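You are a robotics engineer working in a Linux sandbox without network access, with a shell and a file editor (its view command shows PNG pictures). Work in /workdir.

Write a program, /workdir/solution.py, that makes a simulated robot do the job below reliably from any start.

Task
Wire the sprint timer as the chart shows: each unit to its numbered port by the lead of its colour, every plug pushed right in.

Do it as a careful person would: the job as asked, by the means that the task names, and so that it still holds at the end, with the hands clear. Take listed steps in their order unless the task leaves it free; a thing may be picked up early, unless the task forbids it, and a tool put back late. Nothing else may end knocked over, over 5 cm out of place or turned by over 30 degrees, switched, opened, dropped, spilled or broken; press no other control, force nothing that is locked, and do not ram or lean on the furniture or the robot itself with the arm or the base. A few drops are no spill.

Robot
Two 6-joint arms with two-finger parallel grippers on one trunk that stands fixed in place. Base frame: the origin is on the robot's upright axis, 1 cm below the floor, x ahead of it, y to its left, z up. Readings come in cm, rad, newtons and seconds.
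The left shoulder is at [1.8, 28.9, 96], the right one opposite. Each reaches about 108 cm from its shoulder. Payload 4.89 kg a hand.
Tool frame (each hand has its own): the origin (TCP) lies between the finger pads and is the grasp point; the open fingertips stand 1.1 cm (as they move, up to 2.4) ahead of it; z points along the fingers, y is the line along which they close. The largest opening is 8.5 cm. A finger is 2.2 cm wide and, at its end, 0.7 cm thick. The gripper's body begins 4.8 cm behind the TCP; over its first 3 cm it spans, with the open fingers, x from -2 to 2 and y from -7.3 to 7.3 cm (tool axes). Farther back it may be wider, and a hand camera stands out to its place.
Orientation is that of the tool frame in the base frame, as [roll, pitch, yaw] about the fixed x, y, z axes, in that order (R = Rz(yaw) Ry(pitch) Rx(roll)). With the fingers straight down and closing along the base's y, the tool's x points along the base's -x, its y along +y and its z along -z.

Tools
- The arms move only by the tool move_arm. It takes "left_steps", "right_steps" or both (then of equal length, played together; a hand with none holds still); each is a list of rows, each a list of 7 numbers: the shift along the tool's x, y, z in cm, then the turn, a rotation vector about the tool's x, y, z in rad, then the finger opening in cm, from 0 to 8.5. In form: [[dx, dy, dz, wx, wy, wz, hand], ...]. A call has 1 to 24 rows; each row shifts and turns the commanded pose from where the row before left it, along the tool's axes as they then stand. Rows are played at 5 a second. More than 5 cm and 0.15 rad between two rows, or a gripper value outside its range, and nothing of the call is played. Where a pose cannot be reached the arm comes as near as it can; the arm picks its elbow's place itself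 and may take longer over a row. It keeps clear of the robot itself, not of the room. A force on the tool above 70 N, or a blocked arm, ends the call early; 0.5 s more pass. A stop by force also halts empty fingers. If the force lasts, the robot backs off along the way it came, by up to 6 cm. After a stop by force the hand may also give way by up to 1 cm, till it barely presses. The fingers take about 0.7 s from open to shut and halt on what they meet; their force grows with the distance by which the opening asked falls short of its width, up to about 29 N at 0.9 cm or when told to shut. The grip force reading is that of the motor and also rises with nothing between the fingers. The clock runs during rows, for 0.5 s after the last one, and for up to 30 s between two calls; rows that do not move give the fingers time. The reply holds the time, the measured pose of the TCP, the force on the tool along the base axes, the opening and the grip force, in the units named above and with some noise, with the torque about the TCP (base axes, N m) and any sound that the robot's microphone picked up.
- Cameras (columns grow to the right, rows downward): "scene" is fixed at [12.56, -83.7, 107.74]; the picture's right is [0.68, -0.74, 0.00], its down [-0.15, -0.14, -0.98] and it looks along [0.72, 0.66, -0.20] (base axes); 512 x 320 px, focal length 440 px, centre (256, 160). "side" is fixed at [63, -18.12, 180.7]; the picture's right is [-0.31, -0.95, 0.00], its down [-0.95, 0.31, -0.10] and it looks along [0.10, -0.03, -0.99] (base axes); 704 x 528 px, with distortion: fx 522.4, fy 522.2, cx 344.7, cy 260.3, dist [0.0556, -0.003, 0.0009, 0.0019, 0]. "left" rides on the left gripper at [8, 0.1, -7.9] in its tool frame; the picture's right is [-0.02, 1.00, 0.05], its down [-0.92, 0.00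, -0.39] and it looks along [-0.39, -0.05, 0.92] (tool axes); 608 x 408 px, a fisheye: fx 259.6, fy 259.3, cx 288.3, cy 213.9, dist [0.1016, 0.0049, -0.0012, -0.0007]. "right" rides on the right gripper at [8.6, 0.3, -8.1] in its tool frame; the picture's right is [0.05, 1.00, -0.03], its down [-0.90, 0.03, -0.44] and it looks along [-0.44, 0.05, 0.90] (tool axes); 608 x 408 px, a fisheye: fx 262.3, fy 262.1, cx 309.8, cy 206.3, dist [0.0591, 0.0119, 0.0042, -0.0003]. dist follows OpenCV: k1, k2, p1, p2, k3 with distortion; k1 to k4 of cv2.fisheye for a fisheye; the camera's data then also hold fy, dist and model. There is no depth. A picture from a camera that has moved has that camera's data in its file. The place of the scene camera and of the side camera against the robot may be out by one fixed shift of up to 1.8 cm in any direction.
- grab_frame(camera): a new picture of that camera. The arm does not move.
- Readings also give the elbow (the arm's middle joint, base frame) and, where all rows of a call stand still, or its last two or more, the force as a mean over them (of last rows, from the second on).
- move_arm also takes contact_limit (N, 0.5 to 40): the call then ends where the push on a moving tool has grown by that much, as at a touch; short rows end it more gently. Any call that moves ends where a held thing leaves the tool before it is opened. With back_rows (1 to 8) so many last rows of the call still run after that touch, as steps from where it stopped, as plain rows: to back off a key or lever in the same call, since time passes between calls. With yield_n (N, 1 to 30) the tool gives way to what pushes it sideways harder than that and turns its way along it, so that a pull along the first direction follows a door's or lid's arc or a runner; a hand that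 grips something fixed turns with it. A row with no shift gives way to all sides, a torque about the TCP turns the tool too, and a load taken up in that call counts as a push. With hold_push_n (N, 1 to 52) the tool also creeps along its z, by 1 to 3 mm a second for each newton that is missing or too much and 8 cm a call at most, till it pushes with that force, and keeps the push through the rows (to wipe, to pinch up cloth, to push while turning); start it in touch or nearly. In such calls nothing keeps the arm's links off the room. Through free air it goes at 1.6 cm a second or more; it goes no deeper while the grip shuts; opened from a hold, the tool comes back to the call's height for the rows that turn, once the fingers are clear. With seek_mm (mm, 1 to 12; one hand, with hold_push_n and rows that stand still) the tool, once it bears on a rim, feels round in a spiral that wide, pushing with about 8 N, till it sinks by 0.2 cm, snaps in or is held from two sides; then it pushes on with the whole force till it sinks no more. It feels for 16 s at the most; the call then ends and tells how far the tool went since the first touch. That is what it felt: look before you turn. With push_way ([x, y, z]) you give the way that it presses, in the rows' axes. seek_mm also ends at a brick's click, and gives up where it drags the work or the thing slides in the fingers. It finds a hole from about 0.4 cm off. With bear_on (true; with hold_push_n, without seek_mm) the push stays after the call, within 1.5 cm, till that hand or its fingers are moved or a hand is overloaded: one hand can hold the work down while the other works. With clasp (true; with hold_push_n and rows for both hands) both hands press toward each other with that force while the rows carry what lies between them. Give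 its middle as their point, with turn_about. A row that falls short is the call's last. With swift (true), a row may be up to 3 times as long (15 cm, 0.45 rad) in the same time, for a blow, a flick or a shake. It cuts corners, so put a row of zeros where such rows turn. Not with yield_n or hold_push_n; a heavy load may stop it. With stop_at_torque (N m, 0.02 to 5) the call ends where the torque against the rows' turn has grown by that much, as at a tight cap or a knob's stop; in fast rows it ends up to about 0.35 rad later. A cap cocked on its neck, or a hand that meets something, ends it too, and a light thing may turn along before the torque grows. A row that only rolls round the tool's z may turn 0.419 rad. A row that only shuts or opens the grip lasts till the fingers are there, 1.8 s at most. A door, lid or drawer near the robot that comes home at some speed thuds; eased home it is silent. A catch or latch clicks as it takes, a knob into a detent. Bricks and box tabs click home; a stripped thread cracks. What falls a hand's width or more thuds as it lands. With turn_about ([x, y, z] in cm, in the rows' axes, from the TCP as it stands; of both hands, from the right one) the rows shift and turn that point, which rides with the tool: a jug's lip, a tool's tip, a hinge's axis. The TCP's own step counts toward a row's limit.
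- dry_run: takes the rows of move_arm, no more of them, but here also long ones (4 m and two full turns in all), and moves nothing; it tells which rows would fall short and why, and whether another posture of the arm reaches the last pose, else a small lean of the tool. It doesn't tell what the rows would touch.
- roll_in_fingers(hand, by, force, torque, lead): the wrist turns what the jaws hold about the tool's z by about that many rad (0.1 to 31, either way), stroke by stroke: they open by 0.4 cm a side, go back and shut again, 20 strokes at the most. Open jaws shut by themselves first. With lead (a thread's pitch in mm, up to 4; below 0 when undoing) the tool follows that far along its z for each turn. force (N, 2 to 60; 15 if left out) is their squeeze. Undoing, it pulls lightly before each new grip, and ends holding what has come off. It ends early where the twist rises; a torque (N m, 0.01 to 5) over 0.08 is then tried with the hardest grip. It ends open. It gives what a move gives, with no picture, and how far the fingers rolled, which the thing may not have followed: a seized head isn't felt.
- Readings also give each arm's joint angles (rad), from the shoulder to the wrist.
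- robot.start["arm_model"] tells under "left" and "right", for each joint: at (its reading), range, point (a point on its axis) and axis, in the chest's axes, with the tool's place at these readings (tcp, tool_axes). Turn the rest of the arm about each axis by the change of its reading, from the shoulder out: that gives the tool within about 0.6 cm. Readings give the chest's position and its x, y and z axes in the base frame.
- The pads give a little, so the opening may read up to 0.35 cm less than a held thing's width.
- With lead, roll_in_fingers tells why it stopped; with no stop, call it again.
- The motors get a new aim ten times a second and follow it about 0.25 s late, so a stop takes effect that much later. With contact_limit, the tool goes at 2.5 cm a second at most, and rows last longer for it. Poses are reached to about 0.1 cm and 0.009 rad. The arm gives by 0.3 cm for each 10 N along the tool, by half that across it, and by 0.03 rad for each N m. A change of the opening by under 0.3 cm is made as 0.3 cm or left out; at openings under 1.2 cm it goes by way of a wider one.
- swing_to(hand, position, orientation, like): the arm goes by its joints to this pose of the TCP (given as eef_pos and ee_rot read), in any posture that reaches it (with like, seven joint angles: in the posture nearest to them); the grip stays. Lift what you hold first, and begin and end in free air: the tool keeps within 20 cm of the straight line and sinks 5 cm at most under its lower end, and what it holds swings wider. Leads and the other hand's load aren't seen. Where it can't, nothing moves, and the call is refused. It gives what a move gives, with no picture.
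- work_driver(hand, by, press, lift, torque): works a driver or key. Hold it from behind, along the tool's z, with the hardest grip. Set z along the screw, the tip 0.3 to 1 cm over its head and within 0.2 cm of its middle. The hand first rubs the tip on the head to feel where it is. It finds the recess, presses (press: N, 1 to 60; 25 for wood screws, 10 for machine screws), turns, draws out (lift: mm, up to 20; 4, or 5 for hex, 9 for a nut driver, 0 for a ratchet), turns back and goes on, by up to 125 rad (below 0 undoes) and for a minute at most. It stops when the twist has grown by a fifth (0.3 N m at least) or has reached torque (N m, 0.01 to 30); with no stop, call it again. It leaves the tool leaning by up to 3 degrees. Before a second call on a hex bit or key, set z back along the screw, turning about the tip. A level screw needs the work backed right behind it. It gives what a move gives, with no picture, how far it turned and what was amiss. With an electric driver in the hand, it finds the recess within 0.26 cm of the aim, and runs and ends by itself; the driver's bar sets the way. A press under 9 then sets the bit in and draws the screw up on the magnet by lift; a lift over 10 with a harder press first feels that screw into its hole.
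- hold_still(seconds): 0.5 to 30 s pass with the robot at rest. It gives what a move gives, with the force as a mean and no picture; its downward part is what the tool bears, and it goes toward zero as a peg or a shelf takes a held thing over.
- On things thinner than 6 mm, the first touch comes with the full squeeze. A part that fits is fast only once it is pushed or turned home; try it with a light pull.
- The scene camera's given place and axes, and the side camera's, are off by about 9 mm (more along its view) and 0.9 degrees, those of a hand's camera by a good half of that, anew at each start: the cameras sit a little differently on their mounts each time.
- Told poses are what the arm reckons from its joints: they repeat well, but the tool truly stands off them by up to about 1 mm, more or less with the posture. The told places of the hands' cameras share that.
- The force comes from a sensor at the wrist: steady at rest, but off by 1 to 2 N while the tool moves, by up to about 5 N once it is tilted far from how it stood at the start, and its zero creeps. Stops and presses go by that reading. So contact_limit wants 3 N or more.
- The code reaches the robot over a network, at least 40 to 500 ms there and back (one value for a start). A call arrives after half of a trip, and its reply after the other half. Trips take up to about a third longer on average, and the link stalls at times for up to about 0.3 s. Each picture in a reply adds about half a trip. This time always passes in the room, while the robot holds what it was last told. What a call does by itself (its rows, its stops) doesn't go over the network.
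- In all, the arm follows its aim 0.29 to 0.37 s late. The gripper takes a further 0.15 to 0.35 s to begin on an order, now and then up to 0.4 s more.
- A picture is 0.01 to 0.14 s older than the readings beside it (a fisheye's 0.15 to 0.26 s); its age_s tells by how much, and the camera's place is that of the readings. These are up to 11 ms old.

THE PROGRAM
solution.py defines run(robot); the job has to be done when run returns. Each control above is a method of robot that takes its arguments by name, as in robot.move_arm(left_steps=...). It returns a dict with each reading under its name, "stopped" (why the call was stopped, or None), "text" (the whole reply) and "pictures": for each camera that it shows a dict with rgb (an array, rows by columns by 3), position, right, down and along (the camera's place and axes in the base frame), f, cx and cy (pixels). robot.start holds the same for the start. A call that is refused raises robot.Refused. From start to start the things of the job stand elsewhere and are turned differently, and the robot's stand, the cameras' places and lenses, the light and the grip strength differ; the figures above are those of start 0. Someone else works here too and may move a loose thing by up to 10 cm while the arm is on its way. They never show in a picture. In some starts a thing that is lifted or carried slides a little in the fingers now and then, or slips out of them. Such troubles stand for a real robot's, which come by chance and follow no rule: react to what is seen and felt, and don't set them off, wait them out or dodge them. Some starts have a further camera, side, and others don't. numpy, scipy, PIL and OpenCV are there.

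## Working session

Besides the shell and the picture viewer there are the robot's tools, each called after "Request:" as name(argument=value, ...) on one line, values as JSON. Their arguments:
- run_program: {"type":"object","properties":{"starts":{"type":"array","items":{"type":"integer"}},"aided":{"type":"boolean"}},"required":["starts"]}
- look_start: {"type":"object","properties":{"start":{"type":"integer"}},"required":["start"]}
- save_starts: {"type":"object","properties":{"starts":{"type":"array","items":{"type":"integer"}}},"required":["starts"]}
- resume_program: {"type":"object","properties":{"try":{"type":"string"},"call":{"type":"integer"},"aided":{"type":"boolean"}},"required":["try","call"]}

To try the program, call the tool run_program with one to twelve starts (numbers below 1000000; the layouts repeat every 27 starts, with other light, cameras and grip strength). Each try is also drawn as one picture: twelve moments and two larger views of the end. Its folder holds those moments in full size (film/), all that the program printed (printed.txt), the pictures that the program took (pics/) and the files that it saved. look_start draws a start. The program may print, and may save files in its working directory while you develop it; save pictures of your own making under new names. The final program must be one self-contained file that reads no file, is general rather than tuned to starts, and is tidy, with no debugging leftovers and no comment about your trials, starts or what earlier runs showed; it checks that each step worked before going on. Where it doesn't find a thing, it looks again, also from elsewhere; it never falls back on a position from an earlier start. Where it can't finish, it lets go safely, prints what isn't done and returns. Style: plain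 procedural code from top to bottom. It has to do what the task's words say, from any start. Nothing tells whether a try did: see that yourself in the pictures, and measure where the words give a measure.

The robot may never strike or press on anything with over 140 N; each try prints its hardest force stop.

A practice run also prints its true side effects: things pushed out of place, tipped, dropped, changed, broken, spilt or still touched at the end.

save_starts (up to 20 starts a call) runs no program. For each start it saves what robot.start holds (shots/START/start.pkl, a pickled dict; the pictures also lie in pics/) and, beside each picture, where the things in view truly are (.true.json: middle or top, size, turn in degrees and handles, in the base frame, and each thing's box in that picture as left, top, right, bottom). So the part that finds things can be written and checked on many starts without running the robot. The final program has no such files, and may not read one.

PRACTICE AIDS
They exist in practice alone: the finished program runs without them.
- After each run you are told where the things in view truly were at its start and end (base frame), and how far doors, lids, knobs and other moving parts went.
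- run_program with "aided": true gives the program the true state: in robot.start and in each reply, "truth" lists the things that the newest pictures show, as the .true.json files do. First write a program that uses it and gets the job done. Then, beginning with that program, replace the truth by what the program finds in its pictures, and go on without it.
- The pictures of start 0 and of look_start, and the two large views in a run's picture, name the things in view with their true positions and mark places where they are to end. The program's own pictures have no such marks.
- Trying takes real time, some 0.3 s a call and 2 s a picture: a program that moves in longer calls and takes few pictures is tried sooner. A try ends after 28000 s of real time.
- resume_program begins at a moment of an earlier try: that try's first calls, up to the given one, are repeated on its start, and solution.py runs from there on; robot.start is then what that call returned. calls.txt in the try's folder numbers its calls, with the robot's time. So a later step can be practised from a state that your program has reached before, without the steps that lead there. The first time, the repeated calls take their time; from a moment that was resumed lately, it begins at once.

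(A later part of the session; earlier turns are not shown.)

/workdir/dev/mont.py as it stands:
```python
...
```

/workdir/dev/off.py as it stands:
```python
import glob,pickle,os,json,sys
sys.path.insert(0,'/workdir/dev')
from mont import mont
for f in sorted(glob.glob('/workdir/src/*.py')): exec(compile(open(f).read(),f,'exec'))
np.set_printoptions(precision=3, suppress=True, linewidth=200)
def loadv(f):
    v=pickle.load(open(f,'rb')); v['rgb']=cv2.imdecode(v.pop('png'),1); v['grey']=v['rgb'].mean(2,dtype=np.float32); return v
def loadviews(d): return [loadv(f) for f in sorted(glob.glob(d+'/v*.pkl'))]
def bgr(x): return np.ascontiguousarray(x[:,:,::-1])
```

```bash
cd /workdir; grep -c "NO" runs/008*/log.txt; cd dev; python3 -c "
from off import *
ims=[]
for d in sorted(glob.glob('/workdir/runs/008*')):
    V=loadviews(d); ims+=[bgr(V[i]['rgb'][::-1,::-1]) for i in (-10,-9,-7,-6)]
mont(ims,'/tmp/a.png',4,0.7)"
```

```text
runs/008_start0/log.txt:2
runs/008_start16/log.txt:0
runs/008_start20/log.txt:2
runs/008_start22/log.txt:0
runs/008_start23/log.txt:0
runs/008_start4/log.txt:0
runs/008_start9/log.txt:0
```

View /tmp/a.png

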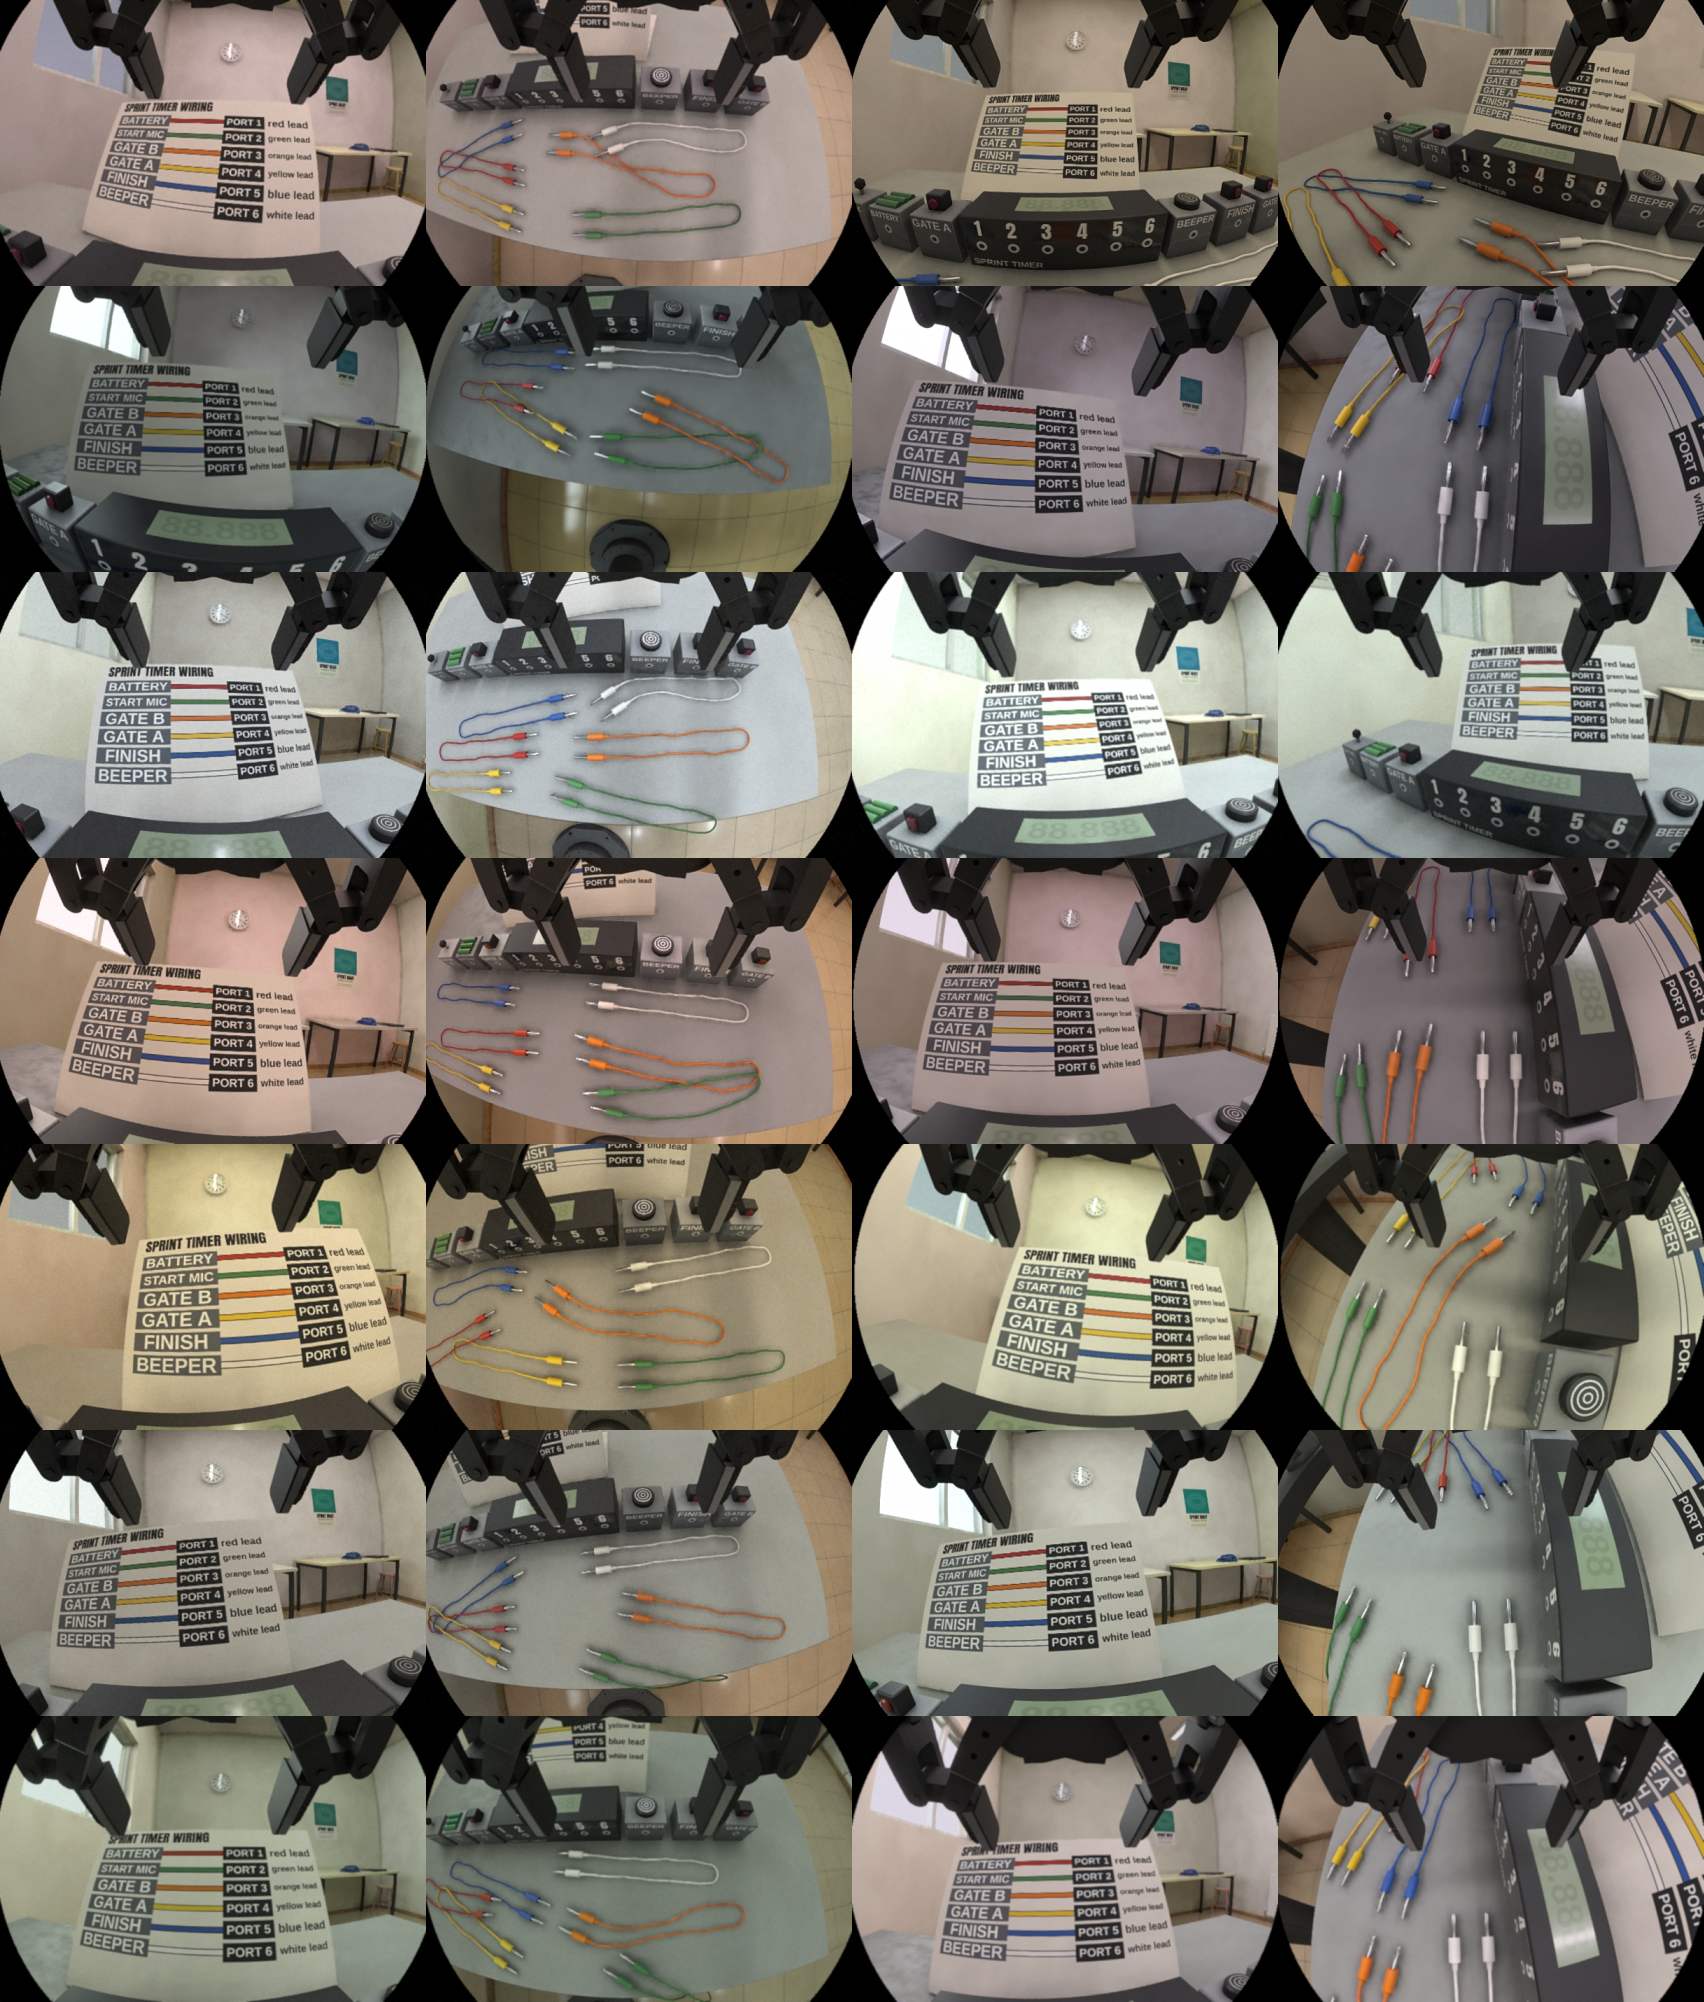

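```bash
cd /workdir && ls && ls src dev runs && cat src/00_head.py src/10_camera.py src/20_arm.py
```

```text
dev
pics
runs
shots
solution.py
src
start0
dev:
cam.py
debug.py
e1.py
e2.py
e3.py
e4.py
e5.py
e6.py
fixcal.py
lib0.py
mont.py
off.py
stats_.py
sv.py
t_ba.py
t_grip.py
t_rough.py

runs:
003_start2
004_start2
005_start0
005_start16
005_start2
005_start20
006_start2
007_start2
008_start0
008_start16
008_start20
008_start22
008_start23
008_start4
008_start9

src:
00_head.py
10_camera.py
20_arm.py
30_survey.py
"""Wire the sprint timer as its chart shows."""
import itertools

import cv2
import numpy as np
from scipy import ndimage
from scipy.optimize import least_squares, linear_sum_assignment, minimize
from scipy.spatial.transform import Rotation

HANDS = ("left", "right")
SIDE = {"left": 1, "right": -1}
OTHER = {"left": "right", "right": "left"}
X, Y, Z = np.eye(3)
DEG = np.pi / 180

LEADS = 6
SOCKET_HEIGHT = 4.0
RING_RADII = (0.4, 0.8)

WIDE_OPEN = 8.5
TRAVEL_HEIGHT = 15.0
PARKING = np.array([-20.0, 52.0, 30.0])
SURVEY_POSES = ((-6, 28, 12, 0, 35), (-10, 18, 10, 0, 0), (-12, 14, 12, -55, 10),
                (-12, 8, 12, 55, 10), (-6, 6, 12, 0, 35), (-12, 2, 15, 0, 50))


# ---------------------------------------------------------------- geometry and cameras

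def frame(rotation, position):
    pose = np.eye(4)
    pose[:3, :3] = rotation
    pose[:3, 3] = position
    return pose


def shifted(pose, shift):
    return frame(pose[:3, :3], pose[:3, 3] + shift)


def apply(pose, points):
    return np.asarray(points, float) @ pose[:3, :3].T + pose[:3, 3]


def unit(vector):
    return np.asarray(vector, float) / (np.linalg.norm(vector, axis=-1, keepdims=True) + 1e-12)


def wrap(angle):
    return (angle + np.pi) % (2 * np.pi) - np.pi


def flat(angle):
    return np.array([np.cos(angle), np.sin(angle), 0.0])


def project(view, points):
    """Pixels of points in a hand camera's fisheye picture."""
    x, y, z = np.moveaxis((points - view["pose"][:3, 3]) @ view["pose"][:3, :3], -1, 0)
    radius = np.hypot(x, y) + 1e-9
    angle = np.arctan2(radius, z)
    scale = angle * np.polyval([*view["dist"][3::-1], 1.0], angle * angle) / radius
    return np.stack([view["f"] * x * scale + view["cx"], view["fy"] * y * scale + view["cy"]], -1)


def rays(view, pixels):
    pixels = np.asarray(pixels, float)
    x = (pixels[..., 0] - view["cx"]) / view["f"]
    y = (pixels[..., 1] - view["cy"]) / view["fy"]
    radius = np.hypot(x, y) + 1e-9
    angles = np.linspace(0, 1.5, 600)
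    angle = np.interp(radius, angles * np.polyval([*view["dist"][3::-1], 1.0], angles ** 2), angles)
    local = np.stack([x / radius * np.sin(angle), y / radius * np.sin(angle), np.cos(angle)], -1)
    return local @ view["pose"][:3, :3].T


def on_plane(view, pixels, point, normal):
    ways = rays(view, pixels)
    eye = view["pose"][:3, 3]
    return eye + ways * (np.dot(point - eye, normal) / (ways @ normal))[..., None]


def grid(corner, column_step, row_step, columns, rows):
    across, down = np.meshgrid(np.arange(columns), np.arange(rows))
    return corner + across[..., None] * np.asarray(column_step) + down[..., None] * np.asarray(row_step)


def sample(view, layer, points):
    """The values that a layer of the picture has at a two-dimensional array of points."""
    pixels = project(view, points).astype(np.float32)
    return cv2.remap(view[layer], pixels[..., 0], pixels[..., 1], cv2.INTER_LINEAR)


def make_view(picture, hand):
    axes = np.array([picture["right"], picture["down"], picture["along"]], float).T
    told = frame(Rotation.from_matrix(axes).as_matrix(), picture["position"])
    rgb = np.ascontiguousarray(picture["rgb"])
    view = {key: picture[key] for key in ("f", "fy", "cx", "cy", "dist")}
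    view.update(hand=hand, told=told, pose=told, rgb=rgb, grey=rgb.mean(2, dtype=np.float32))
    return view


def peaks(score, least, size):
    """Local maxima of a score map as (column, row, score), best first, to a part of a cell."""
    top = (score >= cv2.dilate(score, np.ones((size, size), np.uint8))) & (score > least)
    top[[0, -1], :] = top[:, [0, -1]] = False
    found = []
    for row, column in zip(*np.nonzero(top)):
        offsets = [0.5 * (a - c) / min(a - 2 * b + c, -1e-9)
                   for a, b, c in (score[row, column - 1:column + 2], score[row - 1:row + 2, column])]
        found.append((column + offsets[0], row + offsets[1], score[row, column]))
    return sorted(found, key=lambda peak: -peak[2])


# ---------------------------------------------------------------- arms

def hand_pose(position, heading, tilt=0.0, lean=0.0):
    """Fingers down with the camera behind them, tilted forward and leaned about the heading."""
    turn = Rotation.from_euler("ZXY", [heading, lean, -tilt]).as_matrix()
    return frame(turn @ np.diag([-1.0, 1.0, -1.0]), position)


def hand_angles(pose):
    heading, lean, back = Rotation.from_matrix(pose[:3, :3] @ np.diag([-1.0, 1.0, -1.0])).as_euler("ZXY")
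    return np.array([heading, -back, lean])


def reading(job, hand, name):
    return np.array(job["reply"][f"{hand}_{name}"], float)


def measured(job, hand):
    turn = Rotation.from_euler("xyz", reading(job, hand, "ee_rot")).as_matrix()
    return job["to_bench"][hand] @ frame(turn, reading(job, hand, "eef_pos"))


def force(job, hand):
    return job["to_bench"][hand][:3, :3] @ reading(job, hand, "ft_force")


def forward(job, hand, joints):
    """The tool's pose at these joint angles, with each joint's place and axis."""
    model = job["robot"].start["arm_model"][hand]
    points, axes = np.array(model["point"]), np.array(model["axis"])
    turns = Rotation.from_rotvec(axes * (joints - model["at"])[:, None]).as_matrix()
    rotation, origin = np.eye(3), np.array(job["robot"].start["chest position"], float)
    for index, turn in enumerate(turns):
        place = origin + rotation @ points[index]
        axes[index] = rotation @ axes[index]
        rotation = rotation @ turn
        origin = place - rotation @ points[index]
        points[index] = place
    return frame(rotation @ np.array(model["tool_axes"]).T, origin + rotation @ model["tcp"]), points, axes


def solve_arm(job, hand, pose):
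    """Joint angles that reach the pose in the arm's first posture, well off its limits, or None."""
    model = job["robot"].start["arm_model"][hand]
    low, high = np.array(model["range"]).T
    low, high = low + [0.1, 0.1, 0, 0.25, 0.1, 0.1, -9], high - [0.1, 0.1, 0, 0.25, 0.1, 0.1, -9]
    joints = np.array(model["at"], float)
    pose = np.linalg.solve(job["to_bench"][hand], pose)
    for _ in range(30):
        now, points, axes = forward(job, hand, joints)
        error = np.r_[(pose[:3, 3] - now[:3, 3]) / 30,
                      Rotation.from_matrix(pose[:3, :3] @ now[:3, :3].T).as_rotvec()]
        if np.abs(error).max() < 0.002:
            joints[6] = wrap(joints[6])
            return joints if abs(joints[6]) < model["range"][6][1] - 0.04 else None
        slopes = np.r_[np.cross(axes, now[:3, 3] - points).T / 30, axes.T]
        step = slopes.T @ np.linalg.solve(slopes @ slopes.T + 1e-3 * np.eye(6), error)
        joints = np.clip(joints + step * min(1.0, 0.6 / np.abs(step).max()), low, high)
    return None


def rows_through(pose, goals, opening, step):
    rows = []
    for goal in goals:
        turn = Rotation.from_matrix(pose[:3, :3].T @ goal[:3, :3]).as_rotvec()
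        shift = goal[:3, 3] - pose[:3, 3]
        count = int(np.ceil(max(0.5, np.linalg.norm(shift) / step, np.linalg.norm(turn) / 0.145)))
        for index in range(count):
            axes = pose[:3, :3] @ Rotation.from_rotvec(turn * index / count).as_matrix()
            rows.append([float(value) for value in (*(axes.T @ shift / count), *(turn / count), opening)])
        pose = goal
    return rows


def move(job, hand, *goals, step=4.5, **options):
    """Go straight through the goals. True if the hand was not stopped and came near the last."""
    rows = rows_through(job["aim"][hand], goals, job["opening"][hand], step)
    for first in range(0, len(rows), 24):
        job["reply"] = job["robot"].move_arm(**{f"{hand}_steps": rows[first:first + 24]}, **options)
        if job["reply"]["stopped"]:
            break
    miss = np.linalg.inv(goals[-1]) @ measured(job, hand)
    arrived = (not job["reply"]["stopped"] and np.linalg.norm(miss[:3, 3]) < 1.2
               and Rotation.from_matrix(miss[:3, :3]).magnitude() < 0.1)
    job["aim"][hand] = goals[-1] if arrived else measured(job, hand)
    return arrived


def rest(job):
    job["reply"] = job["robot"].hold_still(seconds=0.5)


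def grip(job, hand, opening):
    job["opening"][hand] = opening
    move(job, hand, job["aim"][hand])
    return float(reading(job, hand, "grip_width"))


def way_over(job, hand, goal, height):
    """Poses that rise to a height, cross there and sink to the goal, turning the way the wrist can."""
    start = job["aim"][hand]
    first, last = hand_angles(start), hand_angles(goal)
    joints = solve_arm(job, hand, goal)
    swing = 0.0
    if joints is not None:
        upright = np.array(job["robot"].start["arm_model"][hand]["axis"])[:, 2]
        swing = (upright * (joints - reading(job, hand, "joint angles")))[[0, 6]].sum()
    last[0] = first[0] + swing + wrap(last[0] - first[0] - swing)
    up, over = (np.r_[pose[:2, 3], max(pose[2, 3], height)] for pose in (start, goal))
    count = int(max(np.linalg.norm(over - up) / 4.4, np.linalg.norm(last - first) / 0.135)) + 2
    way = [hand_pose(up + part * (over - up), *(first + part * (last - first)))
           for part in np.linspace(0, 1, count)]
    return way + [goal]


def travel(job, hand, goal, **options):
    return move(job, hand, *way_over(job, hand, goal, TRAVEL_HEIGHT), **options)


def look(job, hand):
    """A picture from a hand at rest, placed by that camera's calibrated mount."""
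    rest(job)
    view = make_view(job["robot"].grab_frame(camera=hand)["pictures"][hand], hand)
    view["pose"] = job["to_bench"][hand] @ view["told"] @ job["mount"][hand]
    view["tool"] = measured(job, hand)
    view["opening"] = float(reading(job, hand, "grip_width"))
    return view


def begin(robot):
    job = {"robot": robot, "reply": robot.start}
    job["to_bench"] = {hand: np.eye(4) for hand in HANDS}
    job["aim"] = {hand: measured(job, hand) for hand in HANDS}
    job["opening"] = {hand: WIDE_OPEN for hand in HANDS}
    job["mount"] = {hand: np.eye(4) for hand in HANDS}
    return job


def change_frame(job, hand, origin):
    """Reckon this hand's poses from now on in the frame that has this pose."""
    job["to_bench"][hand] = np.linalg.solve(origin, job["to_bench"][hand])
    job["aim"][hand] = np.linalg.solve(origin, job["aim"][hand])
```

```bash
cd /workdir && cat src/30_survey.py dev/debug.py dev/off.py dev/sv.py dev/e6.py
```

```text
# ---------------------------------------------------------------- finding the bench

def coloured_pixels(view):
    rgb = cv2.GaussianBlur(view["rgb"], (0, 0), 0.7)
    ratio = np.log((rgb + 12.0) / (cv2.medianBlur(rgb, 31) + 12.0))
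    red = ratio[..., 0] - ratio[..., 1:].mean(2)
    green = 0.866 * (ratio[..., 1] - ratio[..., 2])
    rows, columns = np.nonzero((np.hypot(red, green) > 0.4) & (np.ptp(rgb, axis=2) > 20))
    return np.stack([columns, rows], 1), np.degrees(np.arctan2(green, red))[rows, columns]


def find_leads(views):
    """The rough middle of the leads: where two views of their colours fall together."""
    seen = [coloured_pixels(view) for view in views]
    lowest = min(view["pose"][2, 3] for view in views)
    bins = (np.arange(20.0, 121), np.arange(-90.0, 91), [-180, -60, 12, 35, 80, 180])
    best, middle = 0.15, None
    for height in np.arange(lowest - 65, lowest - 20, 0.5):
        maps = []
        for view, (pixels, hues) in zip(views, seen):
            counts = np.histogramdd(np.c_[on_plane(view, pixels, height * Z, Z)[:, :2], hues], bins)[0]
            maps.append(ndimage.gaussian_filter((counts > 0).astype(float), (0.8, 0.8, 0)))
        both = (maps[0] * maps[1]).sum(2)
        score = both.sum() / np.sqrt((maps[0] ** 2).sum() * (maps[1] ** 2).sum() + 1.0)
        if score > best and both.max() > 0.05:
            spans = [np.percentile(edges[cells], [5, 95]) for edges, cells in zip(bins, np.nonzero(both > 0.05))]
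            best, middle = score, np.r_[np.mean(spans, 1), height]
    return middle


def ring_scores(picture, cell):
    """How much each place of a rectified picture looks like a socket's ring."""
    half = int(round(1.15 / cell))
    radius = np.hypot(*np.mgrid[-half:half + 1, -half:half + 1]) * cell
    ring = np.clip((radius - RING_RADII[0]) / 0.2 + 0.5, 0, 1) * np.clip((RING_RADII[1] - radius) / 0.2 + 0.5, 0, 1)
    score = cv2.matchTemplate(picture, ring.astype(np.float32), cv2.TM_CCOEFF_NORMED)
    inside = cv2.erode(picture, np.ones((2 * half - 1,) * 2, np.uint8)) > 0
    return np.pad(score, half) * inside


def rings_on_plane(view, centre, along, length, height, cell, least):
    """The rings in an upright rectangle, each as a point in it and a score."""
    corner = centre - along * length / 2 + Z * height / 2
    points = grid(corner, along * cell, -Z * cell, int(length / cell) + 1, int(height / cell) + 1)
    found = peaks(ring_scores(sample(view, "grey", points), cell), least, int(1.5 / cell))
    return [(corner + (along * column - Z * row) * cell, score) for column, row, score in found]


def find_row(views):
    """A point of the row of sockets and the heading into them, from two views; None if it isn't seen."""
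    spots = []
    for view in views:
        found = []
        for heading, distance in itertools.product(np.array([-20, 0, 20]) * DEG, (6, 12, 19, 27)):
            found += rings_on_plane(view, flat(heading) * distance + SOCKET_HEIGHT * Z,
                                    flat(heading - np.pi / 2), 120, 24, 0.15, 0.55)
        pixels = np.zeros((0, 2))
        for point, _ in sorted(found, key=lambda ring: -ring[1]):
            pixel = project(view, point)
            if not (np.linalg.norm(pixels - pixel, axis=1) < 6).any():
                pixels = np.vstack([pixels, pixel])
        if len(pixels) < 5:
            return None
        spots.append(pixels[:20])
    best, row = 3.5, None
    for heading, distance in itertools.product(np.arange(-40, 40.1) * DEG, np.arange(0, 35, 0.5)):
        ahead = flat(heading)
        one, other = (on_plane(view, pixels, ahead * distance, ahead) for view, pixels in zip(views, spots))
        agreement = np.exp(-((one[:, None] - other) ** 2).sum(2).min(1) / 5)
        level = np.exp(-(one[:, None, 2] - one[:, 2]) ** 2 / 2) * agreement
        weights = level[level.sum(1).argmax()]
        if weights.sum() > best:
            best, row = weights.sum(), (weights @ one / weights.sum(), heading)
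    return row


def go_near(job, hand, position, heading, tilt):
    """Travel to a pose for looking, drawn back or pushed out till the arm reaches it."""
    for extra in (0, -4, 4, -8, 8, -12, -16):
        pose = hand_pose(position + extra * X, heading * DEG, tilt * DEG)
        if (extra <= 0 or position[2] > 20) and solve_arm(job, hand, pose) is not None:
            return travel(job, hand, pose)
    return False


def park(job, hand):
    if abs(job["aim"][hand][1, 3]) < PARKING[1] - 1 or job["aim"][hand][2, 3] < PARKING[2] - 1:
        go_near(job, hand, PARKING * [1, SIDE[hand], 1], 0, 0)


def find_bench(job):
    """Move the frame to the foot of the row of sockets; gives their places along it, or None."""
    middle = find_leads([make_view(job["robot"].start["pictures"][hand], hand) for hand in HANDS])
    for tilt in (15, 30):
        if middle is None:
            for hand in HANDS:
                move(job, hand, hand_pose(job["aim"][hand][:3, 3] + 4 * Z, 0, tilt * DEG))
            middle = find_leads([look(job, hand) for hand in HANDS])
    if middle is None:
        return None
    middle[1] = np.mean([middle[1]] + [job["aim"][hand][1, 3] for hand in HANDS])
    for hand in HANDS:
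        change_frame(job, hand, frame(np.eye(3), middle))
    for ahead, aside, height in ((-3, 16, 20), (4, 20, 20), (-10, 16, 18), (0, 26, 22)):
        for hand in HANDS:
            go_near(job, hand, np.array([ahead, aside * SIDE[hand], height]), 0, 40)
        views = [look(job, hand) for hand in HANDS]
        row = find_row(views)
        if row is None:
            continue
        point, along = row[0], flat(row[1] + np.pi / 2)
        places = np.sort([(ring - point) @ along for view in views
                          for ring, _ in rings_on_plane(view, point, along, 130, 5, 0.1, 0.55)])
        places = np.array([group.mean() for group in np.split(places, np.nonzero(np.diff(places) > 2.2)[0] + 1)])
        if len(places) == 2 * LEADS:
            origin = frame(Rotation.from_rotvec(row[1] * Z).as_matrix(),
                           point + along * places.mean() - SOCKET_HEIGHT * Z)
            for hand in HANDS:
                change_frame(job, hand, origin)
            return places - places.mean()
    return None


def ring_pixel(view, point, reach):
    """Where the picture shows the ring that is expected at a point, if it shows it well."""
    sight = point - view["pose"][:3, 3]
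    if unit(sight)[0] < 0.55 or np.linalg.norm(sight) > 42:
        return None
    found = rings_on_plane(view, point, -Y, 2.4 + 2 * reach, 2.4 + 2 * reach, 0.05, 0.72)
    return project(view, found[0][0]) if found else None


def calibrate(job, views, places):
    """Fit the cameras' mounts, the bench frame and the sockets to the rings seen. None if they don't fit."""

    def unpack(values):
        mounts, origins = {}, {}
        for hand, part in zip(HANDS, values[:12].reshape(2, 6)):
            mounts[hand] = frame(Rotation.from_rotvec(part[3:] * DEG).as_matrix(), part[:3])
            origins[hand] = frame(Rotation.from_rotvec(values[17] * DEG * Z).as_matrix(),
                                  values[15] * X + values[16] * Z + 0.02 * SIDE[hand] * values[12:15])
        for view in views:
            hand = view["hand"]
            view["pose"] = np.linalg.solve(origins[hand], job["to_bench"][hand] @ view["told"] @ mounts[hand])
        return mounts, origins, np.outer(values[18:], Y) + SOCKET_HEIGHT * Z

    def misses(values):
        sockets = unpack(values)[2]
        return np.concatenate([(project(view, sockets[indices]) - pixels).ravel()
                               for view, indices, pixels in seen] + [0.5 * values[:15]])

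    values = np.r_[np.zeros(18), places]
    for reach in (1.6, 0.5):
        sockets, seen = unpack(values)[2], []
        for view in views:
            pixels = [ring_pixel(view, socket, reach) for socket in sockets]
            indices = [index for index, pixel in enumerate(pixels) if pixel is not None]
            if indices:
                seen.append((view, indices, np.array([pixels[index] for index in indices])))
        fit = least_squares(misses, values, loss="soft_l1", f_scale=0.7)
        values = fit.x
    fewest = min(sum(view["hand"] == hand for view, _, _ in seen) for hand in HANDS)
    if fewest < 4 or np.abs(fit.fun).mean() > 0.6:
        return None
    job["mount"], origins, sockets = unpack(values)
    for hand in HANDS:
        change_frame(job, hand, origins[hand])
    return sockets


def survey(job):
    """Look at the row from several sides with each hand. Gives the sockets and the views."""
    places = find_bench(job)
    if places is None:
        return None, []
    views = []
    for aside in (0, 3):
        for hand in HANDS:
            park(job, OTHER[hand])
            for x, y, z, heading, tilt in SURVEY_POSES:
                go_near(job, hand, np.array([x, (y + aside) * SIDE[hand], z]), heading * SIDE[hand], tilt)
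                views.append(look(job, hand))
        sockets = calibrate(job, views, places)
        if sockets is not None:
            return sockets, views
    return None, views

import pickle
DBG = {"views": [], "n": 0}
_look = look
def look(job, hand):
    rb = job["robot"]
    class Spy:
        def __getattr__(self, k): return getattr(rb, k)
        def grab_frame(self, **kw):
            r = rb.grab_frame(**kw); DBG["truth"] = r.get("truth"); return r
    job["robot"] = Spy()
    try: v = _look(job, hand)
    finally: job["robot"] = rb
    v["to_bench"] = job["to_bench"][hand].copy(); v["truth"] = DBG["truth"]
    import sys
    v["by"] = sys._getframe(1).f_code.co_name
    DBG["n"] += 1; v["id"] = DBG["n"]; v["clock"] = job["reply"]["clock"]
    d = {k: x for k, x in v.items() if k in ("f","fy","cx","cy","dist","hand","told","pose","tool","opening","id","clock","to_bench","truth","by")}
    d["png"] = cv2.imencode(".png", v["rgb"])[1]
    pickle.dump(d, open(f"v{DBG['n']:03d}.pkl", "wb"))
    print("   look", v["id"], hand, v["by"])
    return v
def brief(job, hand):
    r = job["reply"]
    ex = [l for l in r['text'].split('\n') if not l.startswith(('left_', 'right_', 'chest', 'clock', 'stopped')) and 'allow a turn' not in l]
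    return f"t={r['clock']} p={r[hand+'_eef_pos']} a={np.round(hand_angles(measured(job,hand))/DEG,1).tolist()} F={r[hand+'_ft_force']} M={r[hand+'_moment']} w={r[hand+'_grip_width']} g={r[hand+'_grip_force']} {(r['stopped'] or '')[:150]} {ex or ''}"
_move = move
def move(job, hand, *goals, **kw):
    ok = _move(job, hand, *goals, **kw)
    print("   mv", hand[0], "ok" if ok else "NO", kw or "", np.round(goals[-1][:3,3],2).tolist(), brief(job, hand))
    return ok
np.set_printoptions(precision=3, suppress=True, linewidth=200)
import builtins
LOG = open("log.txt", "w", buffering=1)
def print(*a, **k):
    builtins.print(*a, **k, file=LOG)
def say(*a):
    builtins.print(*a); print(*a)
def truth(job, cam="side"):
    r = job["robot"].grab_frame(camera=cam)
    return r.get("truth", [])
import glob,pickle,os,json,sys
sys.path.insert(0,'/workdir/dev')
from mont import mont
for f in sorted(glob.glob('/workdir/src/*.py')): exec(compile(open(f).read(),f,'exec'))
np.set_printoptions(precision=3, suppress=True, linewidth=200)
def loadv(f):
    v=pickle.load(open(f,'rb')); v['rgb']=cv2.imdecode(v.pop('png'),1); v['grey']=v['rgb'].mean(2,dtype=np.float32); return v
def loadviews(d): return [loadv(f) for f in sorted(glob.glob(d+'/v*.pkl'))]
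def bgr(x): return np.ascontiguousarray(x[:,:,::-1])
from off import *
d=sys.argv[1]; 
if d=='last': d=sorted(glob.glob('/workdir/runs/*'))[-1]
elif not d.startswith('/'): d='/workdir/runs/'+d
cols=int(sys.argv[2]); sc=float(sys.argv[3]); ids=[int(a) for a in sys.argv[4:]]
ims=[]
for i in ids:
    v=loadv(f'{d}/v{i:03d}.pkl'); im=bgr(v['rgb'][::-1,::-1]); cv2.putText(im,f"{i} {v['hand']} t={v['clock']}",(5,400),0,0.6,(0,255,255),2); ims.append(im)
mont(ims,'/tmp/a.png',cols,sc)
def run(robot):
    job = begin(robot)
    sockets, views = survey(job)
    say(sockets[:, 1], len(views))
    pickle.dump(dict(sockets=sockets, poses={v["id"]: v["pose"] for v in views}, to_bench=job["to_bench"], mount=job["mount"]), open("cal.pkl", "wb"))
    hand = "right"
    go_near(job, hand, np.array([4, 0, 24.]), 0, 60); look(job, hand)
    T = {}
    for y in (-16, 16):
        go_near(job, hand, np.array([-10.5, y, 27.]), 0, -10); v = look(job, hand)
        for t in v["truth"]:
            if "plug" in t["name"]: T[t["name"]] = t
    park(job, "right"); hand = "left"
    go_near(job, hand, np.array([4, 0, 24.]), 0, 60); look(job, hand)
    for name in ("white plug", "red plug", "yellow plug"):
        t = T[name]; p = apply(job["to_bench"][hand], t["centre"])
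        a = hand_angles(job["to_bench"][hand] @ hand_pose([0, 0, 0], (t["yaw"] + 90) * DEG))[0]
        for off in (0, 10):
            q = p + flat(a) * 6.5 + flat(a + np.pi / 2) * off * np.sign(np.sin(a)); q[2] = 14
            go_near(job, hand, q, a / DEG, -5); look(job, hand)
```

```bash
cd /workdir && grep -B3 -A2 NO runs/008_start0/log.txt | cut -c1-420; echo; grep -B3 -A2 NO runs/008_start20/log.txt | cut -c1-420; ls runs/008_start16; cat dev/mont.py
```

```text
   mv r ok  [-20.0, -52.0, 30.0] t=92.8 p=[58.44, -74.05, 104.8] a=[0.3, -0.2, 0.2] F=[-0.4, 1.2, 0.0] M=[-0.17, -0.05, -0.02] w=8.51 g=0.1  
   mv l ok  [-8.0, 0.0, 24.0] t=96.7 p=[81.75, -25.87, 98.88] a=[-0.0, 60.1, 0.0] F=[3.5, 1.2, -0.6] M=[-0.13, 0.22, -0.24] w=8.51 g=0.1  
   look 22 left run
   mv l NO  [-24.37, -1.54, 14.0] t=99.8 p=[77.76, -25.27, 96.69] a=[27.6, 44.4, -0.1] F=[1.5, 1.6, -1.0] M=[-0.16, 0.09, -0.12] w=8.51 g=0.1  ['left hand out of reach, approached as far as the arm can: row 6 (row 6: joint 3 at its end (1 is at the shoulder); short by 0.9 cm and 0.122 rad)']
   look 23 left run
   mv l NO  [-25.51, -5.59, 14.0] t=102.2 p=[77.57, -25.22, 96.62] a=[28.1, 43.9, -0.3] F=[1.2, 1.9, -0.6] M=[-0.2, 0.12, -0.14] w=8.51 g=0.0  ['left hand out of reach, approached as far as the arm can: row 2 (row 2: joint 3 at its end (1 is at the shoulder); short by 1.0 cm and 0.122 rad)']
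   look 24 left run
   mv l ok  [-19.23, 7.08, 14.0] t=108.2 p=[72.31, -16.54, 88.81] a=[-94.9, -5.0, 0.1] F=[0.1, 0.7, 0.5] M=[-0.11, 0.02, 0.01] w=8.51 g=0.1  

   mv r ok  [-20.0, -52.0, 30.0] t=96.1 p=[45.88, -75.43, 103.1] a=[0.2, -0.2, 0.2] F=[0.9, 0.8, -0.2] M=[-0.1, 0.12, 0.01] w=8.52 g=0.0  
   mv l ok  [0.0, 0.0, 24.0] t=101.0 p=[78.39, -30.09, 97.23] a=[-0.1, 60.2, -0.0] F=[-1.6, -1.9, 0.0] M=[0.14, -0.1, 0.25] w=8.52 g=0.1  
   look 18 left run
   mv l NO  [-16.93, -4.45, 14.0] t=105.1 p=[75.06, -29.98, 95.56] a=[22.9, 48.3, -0.2] F=[0.1, -1.8, -0.7] M=[0.21, -0.03, 0.18] w=8.52 g=0.1  ['left hand out of reach, approached as far as the arm can: row 5 (row 5: joint 3 at its end (1 is at the shoulder); short by 0.4 cm and 0.07 rad)']
   look 19 left run
   mv l NO  [-21.07, -10.25, 14.0] t=108.4 p=[74.85, -29.91, 95.48] a=[23.6, 47.8, -0.2] F=[-0.3, -1.5, -0.6] M=[0.17, -0.06, 0.15] w=8.52 g=0.0  ['left hand out of reach, approached as far as the arm can: row 2 (row 2: joint 3 at its end (1 is at the shoulder); short by 1.2 cm and 0.122 rad)']
   look 20 left run
   mv l ok  [-17.07, 0.96, 14.0] t=115.1 p=[62.09, -25.0, 87.26] a=[-81.4, -5.1, 0.0] F=[0.3, 0.2, -0.1] M=[-0.02, 0.04, 0.02] w=8.52 g=0.0  
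cal.pkl
calls.txt
film
film.png
log.txt
pics
printed.txt
solution.py
v001.pkl
v002.pkl
v003.pkl
v004.pkl
v005.pkl
v006.pkl
v007.pkl
v008.pkl
v009.pkl
v010.pkl
v011.pkl
v012.pkl
v013.pkl
v014.pkl
v015.pkl
v016.pkl
v017.pkl
v018.pkl
v019.pkl
v020.pkl
v021.pkl
v022.pkl
v023.pkl
v024.pkl
import sys, cv2, numpy as np
def mont(files, out, cols=3, scale=1.0):
    ims=[cv2.imread(f) if isinstance(f,str) else f for f in files]
    ims=[cv2.resize(i,None,fx=scale,fy=scale,interpolation=cv2.INTER_CUBIC if scale>1 else cv2.INTER_AREA) for i in ims]
    h=max(i.shape[0] for i in ims); w=max(i.shape[1] for i in ims)
    rows=(len(ims)+cols-1)//cols
    M=np.zeros((rows*h,cols*w,3),np.uint8)
    for k,i in enumerate(ims):
        if i.ndim==2: i=cv2.cvtColor(i,cv2.COLOR_GRAY2BGR)
        r,c=divmod(k,cols); M[r*h:r*h+i.shape[0],c*w:c*w+i.shape[1]]=i
        if isinstance(files[k],str): cv2.putText(M,files[k][-32:],(c*w+3,r*h+12),0,0.4,(0,255,255),1)
    cv2.imwrite(out,M)
if __name__=='__main__':
    mont(sys.argv[4:],sys.argv[1],int(sys.argv[2]),float(sys.argv[3]))
```

```bash
cd /workdir/dev && cat > t1.py <<'E'
from off import *
ims=[]
for s in (0,4,16,20):
    vs=loadviews(f'../runs/008_start{s}')
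    for k in (-10,-9,-8):
        ims.append(bgr(vs[k]['rgb'][::-1,::-1]))
mont(ims,'/tmp/a.png',3,1.0)
E
python t1.py
```

```text
(no output)
```

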